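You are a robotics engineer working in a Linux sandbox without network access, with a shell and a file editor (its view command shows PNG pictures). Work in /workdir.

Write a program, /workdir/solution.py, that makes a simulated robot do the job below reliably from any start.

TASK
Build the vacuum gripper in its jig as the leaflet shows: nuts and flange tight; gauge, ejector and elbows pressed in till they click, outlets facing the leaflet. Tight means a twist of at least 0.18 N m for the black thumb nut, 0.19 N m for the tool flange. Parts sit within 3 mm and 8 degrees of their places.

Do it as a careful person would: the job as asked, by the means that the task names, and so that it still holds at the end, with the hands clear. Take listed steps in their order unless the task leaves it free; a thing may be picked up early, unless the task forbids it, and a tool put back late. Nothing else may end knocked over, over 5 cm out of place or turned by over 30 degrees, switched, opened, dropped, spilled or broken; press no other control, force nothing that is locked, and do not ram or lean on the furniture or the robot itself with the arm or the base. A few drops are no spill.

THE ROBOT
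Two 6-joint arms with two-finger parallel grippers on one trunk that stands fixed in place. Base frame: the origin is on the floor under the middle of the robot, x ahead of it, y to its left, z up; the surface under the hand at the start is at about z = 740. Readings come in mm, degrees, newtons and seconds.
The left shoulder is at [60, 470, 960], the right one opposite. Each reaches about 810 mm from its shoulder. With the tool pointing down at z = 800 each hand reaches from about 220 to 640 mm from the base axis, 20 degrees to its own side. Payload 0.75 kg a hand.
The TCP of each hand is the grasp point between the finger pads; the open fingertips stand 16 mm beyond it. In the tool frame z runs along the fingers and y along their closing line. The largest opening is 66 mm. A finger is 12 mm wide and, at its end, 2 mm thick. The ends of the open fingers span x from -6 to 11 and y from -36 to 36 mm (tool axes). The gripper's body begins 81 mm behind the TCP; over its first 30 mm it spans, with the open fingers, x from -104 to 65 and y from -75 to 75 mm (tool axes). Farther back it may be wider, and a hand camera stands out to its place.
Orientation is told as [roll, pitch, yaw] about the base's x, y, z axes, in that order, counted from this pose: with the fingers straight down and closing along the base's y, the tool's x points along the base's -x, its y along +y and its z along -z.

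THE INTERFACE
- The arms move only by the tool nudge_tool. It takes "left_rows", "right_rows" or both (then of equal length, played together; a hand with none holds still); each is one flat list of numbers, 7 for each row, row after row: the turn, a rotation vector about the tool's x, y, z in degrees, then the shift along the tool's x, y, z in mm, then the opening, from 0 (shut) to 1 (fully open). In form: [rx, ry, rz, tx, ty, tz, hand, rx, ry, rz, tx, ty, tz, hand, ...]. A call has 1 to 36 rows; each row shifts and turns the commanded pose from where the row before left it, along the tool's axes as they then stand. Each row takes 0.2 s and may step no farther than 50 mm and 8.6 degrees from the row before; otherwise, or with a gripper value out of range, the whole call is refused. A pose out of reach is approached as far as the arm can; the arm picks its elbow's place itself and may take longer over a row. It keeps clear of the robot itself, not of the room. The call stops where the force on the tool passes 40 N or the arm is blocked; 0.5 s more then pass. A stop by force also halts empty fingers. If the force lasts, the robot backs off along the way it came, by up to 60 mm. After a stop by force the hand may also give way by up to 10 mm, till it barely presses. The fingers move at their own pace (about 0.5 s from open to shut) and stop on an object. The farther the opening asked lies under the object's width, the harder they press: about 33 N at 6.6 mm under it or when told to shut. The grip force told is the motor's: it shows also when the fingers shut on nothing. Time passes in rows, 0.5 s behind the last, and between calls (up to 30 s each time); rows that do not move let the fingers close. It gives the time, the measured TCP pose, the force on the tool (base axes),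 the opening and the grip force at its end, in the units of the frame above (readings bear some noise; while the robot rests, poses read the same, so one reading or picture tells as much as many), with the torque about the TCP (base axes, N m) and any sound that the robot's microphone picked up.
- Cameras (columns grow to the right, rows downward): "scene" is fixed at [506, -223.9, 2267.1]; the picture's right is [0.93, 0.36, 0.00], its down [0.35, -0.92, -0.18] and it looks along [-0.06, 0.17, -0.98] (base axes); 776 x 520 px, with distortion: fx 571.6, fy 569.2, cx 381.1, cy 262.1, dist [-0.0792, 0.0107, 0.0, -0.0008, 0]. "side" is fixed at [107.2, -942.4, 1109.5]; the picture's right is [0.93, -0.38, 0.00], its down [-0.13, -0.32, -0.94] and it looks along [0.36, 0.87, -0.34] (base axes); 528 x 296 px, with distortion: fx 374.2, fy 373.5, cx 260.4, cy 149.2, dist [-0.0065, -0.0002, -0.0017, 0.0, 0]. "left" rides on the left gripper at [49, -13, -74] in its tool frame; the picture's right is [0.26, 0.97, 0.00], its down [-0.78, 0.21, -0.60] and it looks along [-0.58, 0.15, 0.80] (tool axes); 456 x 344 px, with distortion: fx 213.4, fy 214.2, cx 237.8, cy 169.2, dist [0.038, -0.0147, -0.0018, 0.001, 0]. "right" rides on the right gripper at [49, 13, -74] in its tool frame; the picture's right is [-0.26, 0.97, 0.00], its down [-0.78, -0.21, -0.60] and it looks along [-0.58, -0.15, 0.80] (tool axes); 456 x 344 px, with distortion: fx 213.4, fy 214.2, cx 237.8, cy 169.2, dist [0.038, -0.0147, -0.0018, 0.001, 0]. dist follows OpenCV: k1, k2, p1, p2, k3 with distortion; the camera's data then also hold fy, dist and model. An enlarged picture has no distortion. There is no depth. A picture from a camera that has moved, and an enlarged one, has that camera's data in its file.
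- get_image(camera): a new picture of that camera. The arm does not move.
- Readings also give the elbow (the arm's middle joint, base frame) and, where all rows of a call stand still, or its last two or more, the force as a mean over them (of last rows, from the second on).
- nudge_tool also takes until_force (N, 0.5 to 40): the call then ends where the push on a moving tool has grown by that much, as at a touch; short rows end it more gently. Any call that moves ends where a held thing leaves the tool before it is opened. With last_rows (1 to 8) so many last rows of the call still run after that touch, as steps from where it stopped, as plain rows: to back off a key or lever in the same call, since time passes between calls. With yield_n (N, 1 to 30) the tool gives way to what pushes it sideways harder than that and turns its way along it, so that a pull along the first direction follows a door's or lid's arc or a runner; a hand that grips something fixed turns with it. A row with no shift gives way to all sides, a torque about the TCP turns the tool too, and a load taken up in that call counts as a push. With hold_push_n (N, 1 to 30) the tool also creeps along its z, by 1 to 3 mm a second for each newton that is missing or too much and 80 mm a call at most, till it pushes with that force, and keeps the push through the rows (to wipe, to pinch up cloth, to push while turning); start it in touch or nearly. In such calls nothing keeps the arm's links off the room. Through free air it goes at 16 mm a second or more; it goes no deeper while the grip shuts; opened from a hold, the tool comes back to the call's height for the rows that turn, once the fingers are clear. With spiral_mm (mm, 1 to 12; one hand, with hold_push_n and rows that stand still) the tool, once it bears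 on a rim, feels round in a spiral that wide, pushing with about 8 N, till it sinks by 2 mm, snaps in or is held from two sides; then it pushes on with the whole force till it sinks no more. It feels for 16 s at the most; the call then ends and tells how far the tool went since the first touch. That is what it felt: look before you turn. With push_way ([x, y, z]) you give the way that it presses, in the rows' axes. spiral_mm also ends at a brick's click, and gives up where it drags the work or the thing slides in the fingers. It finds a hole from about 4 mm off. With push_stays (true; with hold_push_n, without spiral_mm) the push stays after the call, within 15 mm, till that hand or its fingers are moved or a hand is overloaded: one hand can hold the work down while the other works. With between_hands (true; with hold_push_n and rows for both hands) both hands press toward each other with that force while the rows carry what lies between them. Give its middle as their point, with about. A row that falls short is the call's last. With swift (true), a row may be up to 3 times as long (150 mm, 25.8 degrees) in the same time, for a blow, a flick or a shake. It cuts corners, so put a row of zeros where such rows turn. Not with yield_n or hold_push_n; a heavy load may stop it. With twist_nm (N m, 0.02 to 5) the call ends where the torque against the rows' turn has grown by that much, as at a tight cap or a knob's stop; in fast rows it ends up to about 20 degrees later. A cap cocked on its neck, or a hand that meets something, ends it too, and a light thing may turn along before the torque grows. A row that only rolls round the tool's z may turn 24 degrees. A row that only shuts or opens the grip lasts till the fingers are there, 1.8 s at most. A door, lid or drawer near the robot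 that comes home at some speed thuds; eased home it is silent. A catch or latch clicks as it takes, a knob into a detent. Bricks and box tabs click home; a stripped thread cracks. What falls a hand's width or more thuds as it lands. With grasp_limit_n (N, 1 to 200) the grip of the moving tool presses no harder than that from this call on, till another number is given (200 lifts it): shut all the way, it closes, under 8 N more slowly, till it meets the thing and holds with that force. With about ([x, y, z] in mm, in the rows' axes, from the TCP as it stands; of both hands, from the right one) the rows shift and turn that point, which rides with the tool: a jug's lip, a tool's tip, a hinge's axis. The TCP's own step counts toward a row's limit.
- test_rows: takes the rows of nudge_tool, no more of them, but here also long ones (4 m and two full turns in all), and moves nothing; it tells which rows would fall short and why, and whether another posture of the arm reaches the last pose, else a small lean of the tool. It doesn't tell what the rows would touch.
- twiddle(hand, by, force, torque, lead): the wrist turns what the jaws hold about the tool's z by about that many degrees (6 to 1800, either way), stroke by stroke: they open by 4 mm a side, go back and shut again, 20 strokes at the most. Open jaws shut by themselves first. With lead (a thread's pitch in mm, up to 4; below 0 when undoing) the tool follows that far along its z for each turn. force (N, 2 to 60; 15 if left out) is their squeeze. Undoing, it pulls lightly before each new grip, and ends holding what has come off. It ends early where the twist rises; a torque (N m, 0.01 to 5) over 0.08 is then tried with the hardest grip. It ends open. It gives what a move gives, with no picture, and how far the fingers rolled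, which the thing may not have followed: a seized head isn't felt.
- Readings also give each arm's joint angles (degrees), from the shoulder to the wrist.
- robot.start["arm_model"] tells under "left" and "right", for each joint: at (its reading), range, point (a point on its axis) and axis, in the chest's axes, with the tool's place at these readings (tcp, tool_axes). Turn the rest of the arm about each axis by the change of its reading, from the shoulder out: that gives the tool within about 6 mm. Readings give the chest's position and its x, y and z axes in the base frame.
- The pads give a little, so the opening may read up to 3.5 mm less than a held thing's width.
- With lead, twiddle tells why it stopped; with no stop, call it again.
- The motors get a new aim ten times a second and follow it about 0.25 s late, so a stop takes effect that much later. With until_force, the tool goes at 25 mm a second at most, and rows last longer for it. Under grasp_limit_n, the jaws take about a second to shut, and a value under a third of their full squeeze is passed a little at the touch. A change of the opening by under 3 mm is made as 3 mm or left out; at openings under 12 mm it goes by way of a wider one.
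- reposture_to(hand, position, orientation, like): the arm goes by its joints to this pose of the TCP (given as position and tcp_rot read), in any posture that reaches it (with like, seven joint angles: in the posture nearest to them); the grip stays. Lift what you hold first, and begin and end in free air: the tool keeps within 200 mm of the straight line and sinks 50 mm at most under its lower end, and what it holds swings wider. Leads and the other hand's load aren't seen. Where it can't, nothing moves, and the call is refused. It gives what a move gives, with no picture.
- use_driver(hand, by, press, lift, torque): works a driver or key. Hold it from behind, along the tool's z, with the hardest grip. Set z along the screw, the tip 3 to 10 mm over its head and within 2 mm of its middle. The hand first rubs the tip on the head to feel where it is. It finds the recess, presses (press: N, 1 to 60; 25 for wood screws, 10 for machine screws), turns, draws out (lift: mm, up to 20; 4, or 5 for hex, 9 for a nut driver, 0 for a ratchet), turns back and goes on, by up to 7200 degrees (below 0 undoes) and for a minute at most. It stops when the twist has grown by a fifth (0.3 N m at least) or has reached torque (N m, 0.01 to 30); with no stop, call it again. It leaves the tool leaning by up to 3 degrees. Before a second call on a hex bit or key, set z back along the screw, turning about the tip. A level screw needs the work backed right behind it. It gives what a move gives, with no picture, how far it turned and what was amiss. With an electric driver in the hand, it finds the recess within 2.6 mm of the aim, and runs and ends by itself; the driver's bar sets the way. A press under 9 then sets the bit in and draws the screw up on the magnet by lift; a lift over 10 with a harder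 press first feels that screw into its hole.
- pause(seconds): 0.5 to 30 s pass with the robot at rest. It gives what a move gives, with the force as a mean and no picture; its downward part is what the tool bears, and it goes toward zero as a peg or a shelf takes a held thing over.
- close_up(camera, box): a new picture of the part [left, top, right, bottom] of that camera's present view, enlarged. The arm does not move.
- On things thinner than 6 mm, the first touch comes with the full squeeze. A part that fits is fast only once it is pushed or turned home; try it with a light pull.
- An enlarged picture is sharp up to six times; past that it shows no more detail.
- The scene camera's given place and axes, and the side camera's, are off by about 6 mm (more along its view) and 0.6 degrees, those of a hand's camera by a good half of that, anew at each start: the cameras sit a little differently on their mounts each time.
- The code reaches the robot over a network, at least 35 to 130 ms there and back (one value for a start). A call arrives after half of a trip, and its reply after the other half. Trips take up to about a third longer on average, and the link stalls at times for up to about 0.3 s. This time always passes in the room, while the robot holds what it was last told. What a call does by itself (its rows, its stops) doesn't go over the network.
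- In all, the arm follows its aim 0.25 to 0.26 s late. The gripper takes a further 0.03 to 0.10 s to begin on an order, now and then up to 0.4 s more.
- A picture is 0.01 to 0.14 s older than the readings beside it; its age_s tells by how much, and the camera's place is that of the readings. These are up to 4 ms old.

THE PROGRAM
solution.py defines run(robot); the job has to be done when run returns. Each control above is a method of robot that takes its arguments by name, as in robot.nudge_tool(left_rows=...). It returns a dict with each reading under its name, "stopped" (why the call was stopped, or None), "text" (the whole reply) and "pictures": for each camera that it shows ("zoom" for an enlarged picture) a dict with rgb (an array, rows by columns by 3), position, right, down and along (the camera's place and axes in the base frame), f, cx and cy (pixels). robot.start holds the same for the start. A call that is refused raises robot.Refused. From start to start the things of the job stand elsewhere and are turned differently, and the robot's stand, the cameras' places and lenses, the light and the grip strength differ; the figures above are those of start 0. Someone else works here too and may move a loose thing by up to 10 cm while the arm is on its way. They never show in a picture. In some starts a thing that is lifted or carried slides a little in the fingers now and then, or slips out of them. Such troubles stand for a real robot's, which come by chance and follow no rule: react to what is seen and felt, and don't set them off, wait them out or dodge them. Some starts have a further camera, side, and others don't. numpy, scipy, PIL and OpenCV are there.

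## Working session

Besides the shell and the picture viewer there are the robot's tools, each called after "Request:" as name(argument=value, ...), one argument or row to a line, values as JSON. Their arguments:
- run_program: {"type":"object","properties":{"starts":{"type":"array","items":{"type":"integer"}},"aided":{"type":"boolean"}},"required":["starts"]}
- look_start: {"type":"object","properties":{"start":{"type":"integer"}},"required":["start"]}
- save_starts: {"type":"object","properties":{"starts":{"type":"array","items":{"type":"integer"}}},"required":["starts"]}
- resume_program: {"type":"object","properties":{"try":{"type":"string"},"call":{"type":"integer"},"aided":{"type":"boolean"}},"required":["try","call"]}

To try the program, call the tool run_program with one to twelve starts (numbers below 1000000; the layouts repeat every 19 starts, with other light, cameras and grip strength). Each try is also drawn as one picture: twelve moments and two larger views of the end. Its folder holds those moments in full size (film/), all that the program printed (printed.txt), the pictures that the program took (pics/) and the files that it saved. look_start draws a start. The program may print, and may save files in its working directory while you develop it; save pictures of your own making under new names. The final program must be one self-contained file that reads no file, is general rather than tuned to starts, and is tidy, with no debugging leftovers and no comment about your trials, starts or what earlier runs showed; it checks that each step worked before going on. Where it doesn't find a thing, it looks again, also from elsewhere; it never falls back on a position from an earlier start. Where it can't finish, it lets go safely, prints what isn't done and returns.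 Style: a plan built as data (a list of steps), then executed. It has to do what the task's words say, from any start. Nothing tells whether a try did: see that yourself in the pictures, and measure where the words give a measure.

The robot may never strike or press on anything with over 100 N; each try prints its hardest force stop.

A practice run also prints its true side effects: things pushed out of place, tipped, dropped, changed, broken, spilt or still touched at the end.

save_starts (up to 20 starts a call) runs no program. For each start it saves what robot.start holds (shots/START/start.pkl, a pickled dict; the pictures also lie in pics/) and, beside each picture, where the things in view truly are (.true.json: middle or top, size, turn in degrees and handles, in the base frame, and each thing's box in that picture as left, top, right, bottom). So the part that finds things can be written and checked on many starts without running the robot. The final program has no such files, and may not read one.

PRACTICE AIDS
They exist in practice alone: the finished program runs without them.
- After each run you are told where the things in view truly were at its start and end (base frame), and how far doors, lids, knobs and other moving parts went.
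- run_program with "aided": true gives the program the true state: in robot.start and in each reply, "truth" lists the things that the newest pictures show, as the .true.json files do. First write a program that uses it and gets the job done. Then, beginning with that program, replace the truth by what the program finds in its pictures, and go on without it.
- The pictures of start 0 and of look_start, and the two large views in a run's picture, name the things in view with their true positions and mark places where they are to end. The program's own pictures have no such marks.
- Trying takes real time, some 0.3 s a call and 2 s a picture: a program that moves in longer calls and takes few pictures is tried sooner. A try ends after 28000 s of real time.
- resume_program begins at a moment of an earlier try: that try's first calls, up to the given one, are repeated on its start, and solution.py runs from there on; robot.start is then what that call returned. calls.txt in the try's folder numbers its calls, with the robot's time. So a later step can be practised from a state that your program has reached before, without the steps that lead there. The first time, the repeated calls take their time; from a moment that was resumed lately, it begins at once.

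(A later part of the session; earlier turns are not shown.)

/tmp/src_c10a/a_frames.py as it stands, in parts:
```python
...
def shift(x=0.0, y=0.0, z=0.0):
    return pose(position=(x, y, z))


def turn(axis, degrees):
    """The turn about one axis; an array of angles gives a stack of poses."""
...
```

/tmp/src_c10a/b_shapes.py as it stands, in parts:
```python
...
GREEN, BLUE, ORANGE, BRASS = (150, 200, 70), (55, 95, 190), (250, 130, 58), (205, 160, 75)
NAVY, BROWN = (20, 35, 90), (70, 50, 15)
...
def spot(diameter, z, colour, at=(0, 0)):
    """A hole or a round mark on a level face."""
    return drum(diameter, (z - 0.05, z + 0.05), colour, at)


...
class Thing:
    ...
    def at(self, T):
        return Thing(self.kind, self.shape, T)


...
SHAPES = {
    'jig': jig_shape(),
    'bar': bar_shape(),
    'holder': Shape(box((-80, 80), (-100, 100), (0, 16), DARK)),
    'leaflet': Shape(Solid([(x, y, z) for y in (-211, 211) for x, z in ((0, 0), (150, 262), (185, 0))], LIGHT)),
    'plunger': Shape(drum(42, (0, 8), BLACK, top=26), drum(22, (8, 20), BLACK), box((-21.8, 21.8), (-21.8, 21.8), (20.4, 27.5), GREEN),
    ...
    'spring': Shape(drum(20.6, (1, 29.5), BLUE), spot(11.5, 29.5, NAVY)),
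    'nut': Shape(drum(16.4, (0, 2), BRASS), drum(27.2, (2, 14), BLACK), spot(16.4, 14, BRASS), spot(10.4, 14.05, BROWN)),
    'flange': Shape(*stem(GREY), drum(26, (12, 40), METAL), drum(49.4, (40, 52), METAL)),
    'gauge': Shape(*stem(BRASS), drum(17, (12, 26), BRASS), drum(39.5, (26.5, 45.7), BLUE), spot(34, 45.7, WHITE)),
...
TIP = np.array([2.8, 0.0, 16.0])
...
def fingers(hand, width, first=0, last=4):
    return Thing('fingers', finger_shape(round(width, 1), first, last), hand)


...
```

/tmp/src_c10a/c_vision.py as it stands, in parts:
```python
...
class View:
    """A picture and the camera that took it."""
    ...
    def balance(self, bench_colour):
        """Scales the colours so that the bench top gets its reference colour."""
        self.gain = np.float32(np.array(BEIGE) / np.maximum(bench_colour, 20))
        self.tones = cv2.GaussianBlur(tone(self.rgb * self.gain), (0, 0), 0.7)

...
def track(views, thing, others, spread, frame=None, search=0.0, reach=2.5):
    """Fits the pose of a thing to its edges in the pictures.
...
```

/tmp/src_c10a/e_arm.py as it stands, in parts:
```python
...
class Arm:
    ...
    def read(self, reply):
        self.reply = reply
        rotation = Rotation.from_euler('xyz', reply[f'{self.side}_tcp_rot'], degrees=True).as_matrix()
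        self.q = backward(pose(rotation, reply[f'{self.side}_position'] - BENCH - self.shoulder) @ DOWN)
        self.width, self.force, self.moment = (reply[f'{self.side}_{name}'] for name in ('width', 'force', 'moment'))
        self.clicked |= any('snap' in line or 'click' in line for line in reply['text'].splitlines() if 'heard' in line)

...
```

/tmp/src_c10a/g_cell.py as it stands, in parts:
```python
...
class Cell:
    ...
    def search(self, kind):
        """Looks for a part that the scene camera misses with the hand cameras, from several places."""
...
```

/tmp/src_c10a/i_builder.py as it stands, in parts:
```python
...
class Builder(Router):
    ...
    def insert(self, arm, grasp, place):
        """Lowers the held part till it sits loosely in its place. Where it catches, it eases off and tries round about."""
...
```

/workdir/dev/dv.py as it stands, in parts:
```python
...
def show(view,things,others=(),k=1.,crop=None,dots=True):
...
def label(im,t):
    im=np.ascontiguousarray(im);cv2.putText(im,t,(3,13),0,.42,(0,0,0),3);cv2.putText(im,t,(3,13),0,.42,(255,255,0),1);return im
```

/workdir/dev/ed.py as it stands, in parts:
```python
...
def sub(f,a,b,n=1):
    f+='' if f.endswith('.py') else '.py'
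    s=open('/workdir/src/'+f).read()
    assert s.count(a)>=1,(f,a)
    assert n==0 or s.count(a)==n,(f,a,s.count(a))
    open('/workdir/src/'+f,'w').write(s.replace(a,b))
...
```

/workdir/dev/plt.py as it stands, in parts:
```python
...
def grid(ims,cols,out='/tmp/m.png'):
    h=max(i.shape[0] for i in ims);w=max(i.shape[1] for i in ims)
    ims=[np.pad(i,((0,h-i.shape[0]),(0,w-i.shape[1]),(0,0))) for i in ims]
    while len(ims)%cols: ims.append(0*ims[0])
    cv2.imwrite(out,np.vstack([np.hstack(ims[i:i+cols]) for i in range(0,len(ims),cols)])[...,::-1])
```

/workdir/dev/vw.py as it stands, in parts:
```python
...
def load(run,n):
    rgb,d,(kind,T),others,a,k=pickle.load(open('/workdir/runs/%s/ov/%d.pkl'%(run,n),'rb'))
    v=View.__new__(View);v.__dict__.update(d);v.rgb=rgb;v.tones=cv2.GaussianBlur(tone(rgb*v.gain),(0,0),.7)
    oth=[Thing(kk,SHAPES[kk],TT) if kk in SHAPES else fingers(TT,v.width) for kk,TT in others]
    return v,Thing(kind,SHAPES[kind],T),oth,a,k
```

```bash
cd /workdir; sed -n 1,58p src/b_shapes.py; cat > dev/fl.py <<'EOF'
# flipped-nut twin test on recorded pictures
import sys;sys.path.insert(0,'/workdir/dev')
import dv,json,re
from dv import *
FL=shift(z=8)@turn('x',180)@shift(z=-8)
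for d in sorted(glob.glob('/workdir/runs/040_*')):
    tr=pickle.load(open(d+'/trace.pkl','rb'));L=open(d+'/out.txt').read().splitlines()
    b,_=pickle.load(open(d+'/ck11.pkl','rb'));arms={a.side:a for a in b.arms}
    hops=[int(m.group(1)) for l in L for m in [re.search(r'hop c(\d+) nut',l)] if m];out=[]
    for c in hops[:7]:
        for t in tr:
            f='%s/pics/%03d_zoom'%(d,t[0]+1)
            if c<t[0]<c+30 and t[7] is not None and glob.glob(f+'.png'):
                p=json.load(open(f+'.json'));p['rgb']=cv2.imread(f+'.png')[...,::-1].copy();p['position']=np.array(p['position'])
                a=arms[t[1]];v=View.of(p);v.T=t[6]@a.mount
                px=v.rgb.reshape(-1,3)[::37];px=px[px.sum(1)>=np.percentile(px.sum(1),50)];v.balance(np.median(px,0))
                part=Thing('nut',SHAPES['nut'],t[7]);others=[fingers(t[6],t[9])];fr=t[6]@shift(*TIP);us=(1.2,.5,1,1,1.5,1)
                f1=track([v],part,others,us,fr);f2=track([v],part.at(f1.T@FL),others,us,fr)
                out.append('%d:%.2f/%.2f'%(c,f1.share,f2.share));break
    print(d[-12:],' '.join(out))
EOF
python3 dev/fl.py
```

```text
# ---------------------------------------------------------------------------- shapes

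BEIGE = (180, 168, 146)
BLACK, DARK, GREY, LIGHT, WHITE = (35, 35, 35), (80, 80, 83), (150, 152, 156), (220, 220, 218), (240, 242, 248)
METAL = (225, 225, 222)
GREEN, BLUE, ORANGE, BRASS = (150, 200, 70), (55, 95, 190), (250, 130, 58), (205, 160, 75)
NAVY, BROWN = (20, 35, 90), (70, 50, 15)


class Solid:
    """A convex body. Its steep faces look darker; those of bare metal mirror the bench."""

    def __init__(self, corners, colour):
        self.corners, self.colour = np.array(corners, float), colour
        self.top, self.side = np.array(colour, float), 0.72 * np.array(BEIGE if colour == METAL else colour)
        hull = ConvexHull(self.corners)
        planes = np.unique(hull.equations.round(5) + 0.0, axis=0)
        self.normals, self.offsets = planes[:, :3], -planes[:, 3]
        self.edge_ends, self.edge_normals = [], []
        for face, neighbours in enumerate(hull.neighbors):
            for k, other in enumerate(neighbours):
                normals = hull.equations[[face, other], :3]
                if other > face and normals[0] @ normals[1] < 0.9999:
                    self.edge_ends.append(self.corners[np.delete(hull.simplices[face], k)])
                    self.edge_normals.append(normals)

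    def moved(self, T):
        return Solid(carry(T, self.corners), self.colour)


def box(xs, ys, zs, colour):
    return Solid(list(itertools.product(xs, ys, zs)), colour)


def drum(diameter, zs, colour, at=(0, 0), top=None, sides=24):
    """An upright cylinder, or a cone if it has another diameter at the top."""
    angles = np.arange(sides) * 2 * np.pi / sides
    ring = np.c_[np.cos(angles), np.sin(angles)] / (1 + np.cos(np.pi / sides))
    ends = zip((diameter, top or diameter), zs)
    return Solid(np.vstack([np.c_[ring * size + at, np.full(sides, z)] for size, z in ends]), colour)


def spot(diameter, z, colour, at=(0, 0)):
    """A hole or a round mark on a level face."""
    return drum(diameter, (z - 0.05, z + 0.05), colour, at)


class Shape:
    """A rigid group of solids."""

    def __init__(self, *solids):
        self.solids = solids
        self.bodies = [s for s in solids if np.ptp(s.corners, axis=0).min() > 0.2]
        self.centres = np.array([s.corners.mean(0) for s in solids])
        self.radii = np.array([norm(s.corners - c).max() for s, c in zip(solids, self.centres)])
        self.corners = np.vstack([s.corners for s in solids])
        self.middle = (self.corners.min(0) + self.corners.max(0)) / 2
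        self.radius = norm(self.corners - self.middle).max()
040_start133 944:0.05/0.11 1526:0.00/0.00 1567:0.15/0.24
040_start136 686:0.00/0.00
040_start138 607:0.18/0.00 884:0.11/0.07
040_start140 663:0.00/0.00 701:0.77/0.58
040_start191 672:0.07/0.09 708:0.72/0.63 856:0.00/0.06 918:0.08/0.11
040_start196 
040_start201 637:0.09/0.00
040_start203 
040_start208 682:0.06/0.06
040_start218 1125:0.00/0.00
040_start220 
040_start224 816:0.00/0.00
```

```bash
cd /workdir; d=runs/040_start138; grep -c "close_up\|get_image" $d/calls.txt; ls $d/pics/*.png | wc -l; ls $d/pics/*.png | xargs -n1 basename | sort -n | tr '\n' ' ' | cut -c1-1500; echo; grep "close_up\|get_image" $d/calls.txt | awk '{print $1}' | tr '\n' ' ' | cut -c1-700
```

```text
306
310
000_left.png 000_right.png 000_scene.png 000_side.png 006_zoom.png 007_zoom.png 008_zoom.png 009_zoom.png 010_zoom.png 011_zoom.png 012_zoom.png 013_zoom.png 014_zoom.png 015_zoom.png 016_zoom.png 017_zoom.png 018_zoom.png 020_zoom.png 021_zoom.png 022_zoom.png 026_left.png 029_left.png 031_left.png 034_left.png 037_left.png 039_left.png 042_left.png 044_left.png 047_left.png 049_left.png 057_right.png 059_right.png 062_right.png 064_right.png 067_right.png 069_right.png 072_right.png 074_right.png 077_right.png 079_right.png 089_zoom.png 105_zoom.png 109_zoom.png 123_zoom.png 136_zoom.png 139_zoom.png 144_left.png 169_left.png 170_zoom.png 173_zoom.png 186_zoom.png 189_zoom.png 192_left.png 214_left.png 215_zoom.png 217_zoom.png 231_zoom.png 236_zoom.png 239_left.png 262_left.png 263_zoom.png 265_zoom.png 278_zoom.png 280_zoom.png 282_left.png 303_left.png 304_zoom.png 306_zoom.png 320_zoom.png 327_zoom.png 328_zoom.png 329_zoom.png 330_zoom.png 331_zoom.png 332_zoom.png 333_zoom.png 334_zoom.png 335_zoom.png 336_zoom.png 337_zoom.png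 338_zoom.png 339_zoom.png 340_zoom.png 341_zoom.png 342_zoom.png 346_zoom.png 357_zoom.png 359_zoom.png 362_left.png 393_left.png 394_zoom.png 397_zoom.png 411_zoom.png 413_zoom.png 415_left.png 445_left.png 446_zoom.png 448_zoom.png 460_zoom.png 467_zoom.png 468_zoom.png 469_zoom.png 470_zoom.png 471_zoom.png 472_zoom.png 473_zoom.png 474_zoom.png 475_zoom.png 476_zoom.png 477_zoom.png 478_zoom.png 479_zoom.png 480_zoom.png 481_zoom.png 482_zo

4 5 6 7 8 9 10 11 12 13 14 15 16 17 18 19 22 24 26 28 30 32 34 36 38 40 45 47 49 51 53 55 57 59 61 63 70 85 88 101 113 115 120 144 145 147 160 162 165 186 187 189 202 206 209 231 232 234 246 248 250 270 271 273 286 293 294 295 296 297 298 299 300 301 302 303 304 305 306 307 308 311 322 324 327 357 358 360 374 376 378 407 408 410 421 428 429 430 431 432 433 434 435 436 437 438 439 440 441 442 443 446 458 461 463 497 498 500 514 516 518 546 547 550 563 566 568 586 606 607 610 624 627 630 648 649 651 730 731 733 742 745 749 767 768 770 844 845 849 861 869 870 871 872 873 874 875 876 877 878 879 880 881 882 883 884 887 896 898 900 916 932 948 949 955 956 959 960 961 962 963 964 965 966 967 968 9
```

```bash
cd /workdir; python3 - <<'EOF'
import sys;sys.path.insert(0,'/workdir/dev')
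from ed import *
sub('/workdir/dev/fl.py',"    for c in hops[:7]:","""    pc=[int(l.split()[0]) for l in open(d+'/calls.txt') if 'close_up' in l or 'get_image' in l]
    pf=sorted((f[:-4] for f in glob.glob(d+'/pics/*.png') if '/000_' not in f),key=lambda f:int(f.split('/')[-1].split('_')[0]));pm=dict(zip(pc,pf))
    for c in hops[:7]:""")
sub('/workdir/dev/fl.py',"f='%s/pics/%03d_zoom'%(d,t[0]+1)","f=pm.get(t[0]+1,'')")
sub('/workdir/dev/fl.py',"and glob.glob(f+'.png')","and 'zoom' in f")
sub('/workdir/src/b_shapes.py',"spot(16.4, 14, BRASS), spot(10.4, 14.05, BROWN)),","spot(16.4, 14, BRASS),\n                 spot(10.4, 14.05, BROWN), spot(10.4, 0, BROWN)),")
EOF
cat dev/ed.py; python3 dev/fl.py
```

```text
import re
def sub(f,a,b,n=1):
    f+='' if f.endswith('.py') else '.py'
    s=open('/workdir/src/'+f).read()
    assert s.count(a)>=1,(f,a)
    assert n==0 or s.count(a)==n,(f,a,s.count(a))
    open('/workdir/src/'+f,'w').write(s.replace(a,b))
def between_(f,a,b,new):
    f+='' if f.endswith('.py') else '.py'
    s=open('/workdir/src/'+f).read();i=s.index(a);j=s.index(b,i) if b else len(s)
    open('/workdir/src/'+f,'w').write(s[:i]+new+s[j:])
040_start133 944:0.05/0.11 1526:0.00/0.00 1567:0.15/0.24
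040_start136 686:0.00/0.00
040_start138 607:0.18/0.00 884:0.11/0.07
040_start140 663:0.00/0.00 701:0.77/0.58
040_start191 672:0.07/0.09 708:0.72/0.63 856:0.00/0.06 918:0.08/0.11
040_start196 
040_start201 637:0.09/0.00
040_start203 
040_start208 682:0.06/0.06
040_start218 1125:0.00/0.00
040_start220 
040_start224 816:0.00/0.00Traceback (most recent call last):
  File "<stdin>", line 3, in <module>
  File "/workdir/dev/ed.py", line 4, in sub
    s=open('/workdir/src/'+f).read()
      ~~~~^^^^^^^^^^^^^^^^^^^
FileNotFoundError: [Errno 2] No such file or directory: '/workdir/src//workdir/dev/fl.py'
```

```bash
cd /workdir; python3 - <<'EOF'
import sys;sys.path.insert(0,'/workdir/dev')
from ed import *
sub('../dev/fl.py',"    for c in hops[:7]:","""    pc=[int(l.split()[0]) for l in open(d+'/calls.txt') if 'close_up' in l or 'get_image' in l]
    pf=sorted((f[:-4] for f in glob.glob(d+'/pics/*.png') if '/000_' not in f),key=lambda f:int(f.split('/')[-1].split('_')[0]));pm=dict(zip(pc,pf))
    for c in hops[:7]:""")
sub('../dev/fl.py',"f='%s/pics/%03d_zoom'%(d,t[0]+1)","f=pm.get(t[0]+1,'')")
sub('../dev/fl.py',"and glob.glob(f+'.png')","and 'zoom' in f")
sub('b_shapes',"spot(16.4, 14, BRASS), spot(10.4, 14.05, BROWN)),","spot(16.4, 14, BRASS),\n                 spot(10.4, 14.05, BROWN), spot(10.4, 0, BROWN)),")
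EOF
python3 dev/fl.py
```

```text
040_start133 667:0.94/0.66 906:0.74/0.66 944:0.87/0.91 1004:0.85/0.83
040_start136 648:0.75/0.51 686:0.75/0.52 809:0.79/0.47 931:0.93/0.59 1063:0.85/0.72 1088:0.78/0.55
040_start138 607:0.53/0.35 731:0.88/0.82 845:0.89/0.60 884:0.55/0.61
040_start140 663:0.76/0.49 701:0.92/0.62 962:0.91/0.48 1081:0.64/0.46
040_start191 672:0.70/0.51 708:0.71/0.52 817:0.82/0.59 856:0.77/0.81 918:0.85/0.80 1366:0.92/0.58 1811:0.92/0.59
040_start196 620:0.92/0.62 830:0.87/0.83 1070:0.67/0.45 1189:0.91/0.59
040_start201 637:0.74/0.52 857:0.93/0.58
040_start203 652:0.86/0.55 930:0.85/0.51 1277:0.91/0.59 1394:0.68/0.53 1421:0.93/0.59
040_start208 682:0.78/0.53 798:0.55/0.48 1040:0.78/0.71 1154:0.86/0.84
040_start218 563:0.91/0.55 831:0.91/0.48 957:0.84/0.53 975:0.84/0.53 1087:0.86/0.45 1125:0.70/0.50
040_start220 717:0.91/0.61 965:0.93/0.62 1254:0.67/0.49 1368:0.68/0.40
040_start224 550:0.81/0.50 786:0.90/0.69 816:0.72/0.50 937:0.92/0.56 1176:0.92/0.51 1203:0.69/0.49
```

```bash
cd /workdir; python3 - <<'EOF'
import sys;sys.path.insert(0,'/workdir/dev')
from ed import *
sub('../dev/fl.py',"us=(1.2,.5,1,1,1.5,1)","us=(1.2,.5,1,.1,.1,.1)")
sub('../dev/fl.py',"part.at(f1.T@FL)","part.at(part.T@FL)")
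sub('../dev/fl.py',"f2.share));break","f2.share));ims.append(label(show(v,[part.at(f1.T)],others),'%s %d %.2f/%.2f'%(d[-3:],c,f1.share,f2.share))) if f2.share>f1.share-.1 else 0;break")
sub('../dev/fl.py',"FL=","ims=[];FL=")
open('/workdir/dev/fl.py','a').write("grid(ims[:9],3,'/tmp/sh.png')\n")
EOF
python3 dev/fl.py
```

```text
040_start133 667:0.93/0.60 906:0.72/0.65 944:0.87/0.90 1004:0.84/0.81
040_start136 648:0.72/0.49 686:0.73/0.50 809:0.79/0.49 931:0.93/0.57 1063:0.83/0.72 1088:0.78/0.53
040_start138 607:0.53/0.35 731:0.88/0.81 845:0.90/0.56 884:0.44/0.54
040_start140 663:0.76/0.47 701:0.92/0.58 962:0.92/0.47 1081:0.64/0.47
040_start191 672:0.71/0.48 708:0.70/0.46 817:0.82/0.57 856:0.75/0.79 918:0.85/0.73 1366:0.91/0.57 1811:0.91/0.57
040_start196 620:0.92/0.56 830:0.87/0.85 1070:0.66/0.48 1189:0.91/0.55
040_start201 637:0.74/0.50 857:0.92/0.56
040_start203 652:0.86/0.55 930:0.85/0.46 1277:0.91/0.59 1394:0.67/0.50 1421:0.92/0.57
040_start208 682:0.79/0.51 798:0.55/0.50 1040:0.83/0.71 1154:0.87/0.84
040_start218 563:0.90/0.52 831:0.91/0.45 957:0.87/0.52 975:0.87/0.52 1087:0.85/0.45 1125:0.72/0.50
040_start220 717:0.90/0.55 965:0.93/0.57 1254:0.67/0.51 1368:0.67/0.22
040_start224 550:0.82/0.51 786:0.90/0.61 816:0.72/0.49 937:0.90/0.57 1176:0.92/0.51 1203:0.68/0.50
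```

View /tmp/sh.png

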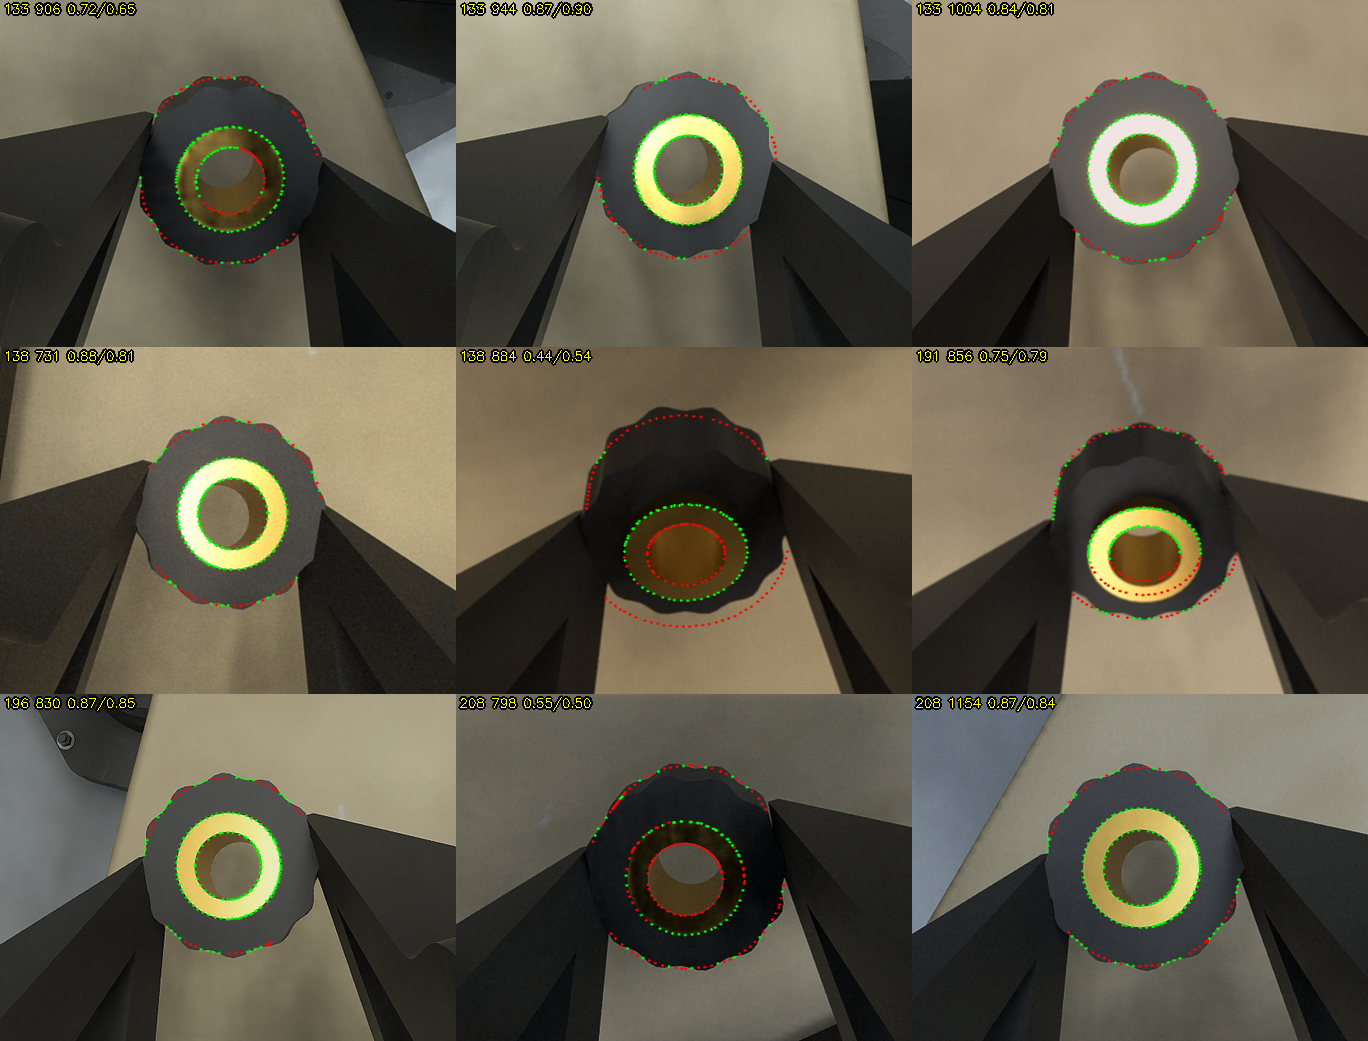

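```bash
cd /workdir; cat src/h_routes.py; sed -n 1,88p src/a_frames.py; grep -h "insert left" runs/03[67]_*/out.txt runs/040_*/out.txt | grep "w26\.[0-9]" | awk '{print $6}' | sort -n | uniq -c | tr '\n' ';' | sed 's/  */ /g'
```

```text
# ---------------------------------------------------------------------------- finding ways for the parts

class Router(Cell):
    """Plans how each part gets to its place."""

    def bench_at(self, step, part):
        """The things, besides the part, that will stand on the bench when its step comes."""
        index = PLACINGS.index(step)
        gone = {earlier.kind for earlier in PLACINGS[:index]} - {step.kind}
        return [thing for thing in self.besides(part, *self.placed.values()) if thing.kind not in gone] + self.foreseen(PLACINGS[:index])

    def lanes(self):
        """The bar, as long as it is loose, slid along its length to either side."""
        return [bar.at(bar.T @ shift(y=y)) for bar in self.loose('bar') for y in (-380, 380)]

    def relays(self, part, step, things, grasps=None):
        """The places where a part can be set down for a new grip."""
        kind, shape = part.kind, part.shape
        usual = RESTS[kind][:2 if kind in ('ejector', 'elbow') else 1]
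        upended = all(abs(part.T[2, :3] @ rest[2, :3] - 1) > 0.15 for rest in usual)
        rests = [(rest, 1.0 if kind in ('flange', 'gauge') else 0.0) for rest in usual]
        rests += [(RESTS[kind][1], 2.0)] if upended and kind in ('nut', 'flange', 'gauge') else []
        if grasps:
            hanging = pose(part.T[:3, :3])
            rests.append((shift(z=-carry(hanging, shape.corners)[:, 2].min()) @ hanging, 4.0))
        obstacles = things + self.foreseen(other for other in PLACINGS if other not in self.placed)
        obstacles += [] if kind == 'bar' else self.lanes()
        reach = np.array([20.0 if kind == 'bar' else norm(carry(usual[0], shape.corners)[:, :2]).max()])
        spots = [np.array([x, y, 0.0]) for x in range(230, 620, 32) for y in range(-450, 451, 45) if x > self.near_edge + 55]
        gaps = [clearance(spot[None] + 6 * UP, reach, obstacles, 70.0) for spot in spots]
        places = [(shift(*spot) @ turn('z', yaw) @ rest, cost + (1 - gap / 70) ** 2 + norm(spot - self.jig.T[:3, 3]) / 2000)
                  for spot, gap in zip(spots, gaps) if gap > 14 for rest, cost in rests
                  for yaw in range(0, 360 // FOLDS[kind] if rest[2, 2] > 0.9 else 360, 30)]
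        if kind == 'bar':
            places = [(T, cost) for T, cost in places
                      if gap_between(part.at(T), things, 16) > 15 and carry(T, shape.corners)[:, 0].min() > self.near_edge]
        if kind in ('ejector', 'elbow'):
            ports = [self.goal(later) @ shift(z=SEATS[kind].loose) @ turn('z', yaw)
                     for later in PLACINGS[PLACINGS.index(step):] for yaw in range(0, 360, 20)]
            places += [(T, 1.0) for T in ports if gap_between(part.at(T), [thing for thing in things if thing.kind != 'bar'], 7) > 6]
        return Stations(kind, [T for T, _ in places], self.arms, things, 45.0, [cost for _, cost in places], grasps) if places else None

    def route(self, parts, step, around=None, aside=False):
        """The cheapest way for one of these parts to the step's place: its cost, the part and the hops."""
        seat, starts, options = SEATS[step.kind], [], []
        for part in parts:
            start = Stations(part.kind, [part.T], self.arms, self.besides(part) if around is None else around)
            goal = Stations(part.kind, [shift(z=seat.loose + seat.fall) @ self.goal(step)], self.arms, self.bench_at(step, part),
                            seat.entry + 25 - seat.loose - seat.fall)
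            starts.append((part, start, goal))
            hops, cost = find_route(start, goal, aside=aside)
            options.append((cost, part, hops))
        if min(cost for cost, _, _ in options) > HOP_COST + 0.3:
            for part, start, goal in starts:
                relays = self.relays(part, step, list({*self.besides(part), *self.bench_at(step, part)}))
                hops, cost = find_route(start, goal, relays, aside)
                options.append((cost, part, hops))
        return min(options, key=lambda option: option[0])

    def hold_for(self, part):
        """The best way to take hold of a part where it is."""
        holds = Stations(part.kind, [part.T], self.arms, self.besides(part))
        hops = find_route(holds, holds)[0]
        if not hops:
            raise Trouble(f'no hand can get at the {part.kind}')
        return hops[0]

    def slide(self, bar, step):
        """The cheapest way for the bar that begins with pulls along its length: its cost and these pulls."""
        others, ends = self.besides(bar), []
        for way in (-50, 50):
            along = (bar.at(bar.T @ shift(y=way * k)) for k in range(1, 9))
            ends += itertools.takewhile(lambda end: gap_between(end, others, 10) > 4 and abs(end.T[1, 3]) < 500, along)
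        if not ends:
            return np.inf, []
        onward = [self.route([end], step, others)[0] + norm(end.middle - bar.middle) / 400 for end in ends]
        start, relays, goal = (Stations('bar', [end.T for end in places], self.arms, others, 20.0, costs, END_GRASPS)
                               for places, costs in (([bar], 0.0), (ends, 0.0), (ends, onward)))
        hops, cost = find_route(start, goal, relays)
        return cost + HOP_COST, hops

"""Builds the vacuum gripper of the leaflet in its jig.

The scene camera maps the bench. Each arm is then calibrated against the jig with its hand
camera, and every part is measured again before it is gripped, in the fingers and in its place.
Lengths are in mm and angles in degrees. The world frame is the base frame raised to the bench top.
"""
import itertools
from dataclasses import dataclass, field
from functools import lru_cache

import cv2
import numpy as np
from scipy.optimize import least_squares
from scipy.spatial import ConvexHull
from scipy.spatial.transform import Rotation

BENCH = np.array([0.0, 0.0, 740.0])
UP = np.array([0.0, 0.0, 1.0])


class Trouble(Exception):
    """A step did not go as planned and may be tried again."""


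# ---------------------------------------------------------------------------- poses

def pose(rotation=np.eye(3), position=(0, 0, 0)):
    T = np.eye(4)
    T[:3, :3], T[:3, 3] = rotation, position
    return T


def shift(x=0.0, y=0.0, z=0.0):
    return pose(position=(x, y, z))


def turn(axis, degrees):
    """The turn about one axis; an array of angles gives a stack of poses."""
    angle = np.radians(degrees)
    i, j = {'x': (1, 2), 'y': (2, 0), 'z': (0, 1)}[axis]
    T = np.tile(np.eye(4), np.shape(angle) + (1, 1))
    T[..., i, i] = T[..., j, j] = np.cos(angle)
    T[..., j, i], T[..., i, j] = np.sin(angle), -np.sin(angle)
    return T


inverse = np.linalg.inv


def carry(T, points):
    return np.asarray(points, float) @ T[:3, :3].T + T[:3, 3]


def from_twist(twist):
    """The pose for a shift and a rotation vector."""
    return pose(cv2.Rodrigues(np.radians(twist[3:]))[0], twist[:3])


def to_twist(T):
    return np.r_[T[:3, 3], Rotation.from_matrix(T[:3, :3]).as_rotvec(degrees=True)]


def between(A, B, share):
    return A @ from_twist(share * to_twist(inverse(A) @ B))


def heading(vector):
    return np.degrees(np.arctan2(vector[1], vector[0]))


def wrap(degrees, period=360.0):
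    return (degrees + period / 2) % period - period / 2


def tilt(T):
    return np.degrees(np.arccos(np.clip(T[2, 2], -1, 1)))


def norm(vectors):
    return np.linalg.norm(vectors, axis=-1)


def unit(vectors):
    return vectors / (norm(vectors)[..., None] + 1e-9)


DOWN = turn('y', 180)

 1 -2.2; 1 -1.8; 1 -1.4; 1 -0.9; 2 -0.8; 2 -0.6; 1 -0.5; 2 -0.3; 2 -0.2; 1 -0.1; 1 0.2; 2 2.3; 1 2.5; 2 2.6; 2 2.7; 7 2.8; 3 2.9; 7 3.0; 7 3.1; 10 3.2; 10 3.3; 9 3.4; 9 3.5; 7 3.6; 8 3.7; 9 3.8; 5 3.9; 4 4.0; 8 4.1; 5 4.2; 1 4.3; 3 4.4; 3 4.5; 3 4.6; 2 4.8; 1 4.9; 1 7.1; 4 7.5; 8 7.6; 3 7.7; 4 7.8; 4 7.9; 4 8.0; 3 8.1; 4 8.2; 4 8.3; 5 8.4; 10 8.5; 10 8.6; 7 8.7; 2 8.8; 2 8.9; 2 9.0; 3 9.1; 2 9.2; 2 9.3; 5 9.4; 5 9.5; 4 9.6; 2 9.7; 1 9.8; 1 9.9; 3 10.5; 8 10.6; 3 10.7; 5 10.9; 4 11.0; 1 11.1; 1 11.2; 1 11.5;
```

```bash
cd /workdir; grep "insert left \(-\|0\.\|1\.\)" runs/03[67]_*/out.txt runs/040_*/out.txt | grep "w26\.[0-9]" | cut -c1-80
```

```text
runs/040_start133/out.txt:    lower c978 n9 insert left -1.4 [ 2.  -0.8  1.4  0.
runs/040_start133/out.txt:    lower c1501 n2 insert left -0.8 [ 1.   0.7  0.8 -0
runs/040_start133/out.txt:    lower c1542 n0 insert left -0.5 [-0.5 -0.2  0.5 -0
runs/040_start133/out.txt:    lower c1585 n1 insert left -0.3 [-0.5  0.3  0.3  0
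runs/040_start138/out.txt:    lower c944 n9 insert left -0.1 [-0.6  1.4  0.1  0.
runs/040_start138/out.txt:    lower c991 n0 insert left -0.2 [-0.2 -0.6  0.2 -0.
runs/040_start138/out.txt:    lower c1038 n0 insert left 0.2 [-0.5 -0.1 -0.2 -0.
runs/040_start138/out.txt:    lower c1083 n1 insert left -0.2 [-0.4  1.2  0.2  0
runs/040_start138/out.txt:    lower c1131 n0 insert left -1.8 [-0.8  0.2  1.8  1
runs/040_start138/out.txt:    lower c1175 n0 insert left -0.6 [ 0.  -0.   0.6  0
runs/040_start138/out.txt:    lower c1220 n4 insert left -2.2 [-0.7  0.1  2.2  0
runs/040_start140/out.txt:    lower c995 n10 insert left -0.6 [ 0.4  0.8  0.6 -0
runs/040_start191/out.txt:    lower c890 n13 insert left -0.9 [0.3 0.  0.9 0.1 0
runs/040_start191/out.txt:    lower c2290 n0 insert left -0.3 [ 0.1 -0.   0.3 -0
runs/040_start191/out.txt:    lower c2757 n0 insert left -0.8 [-0.  -0.1  0.8 -0
```

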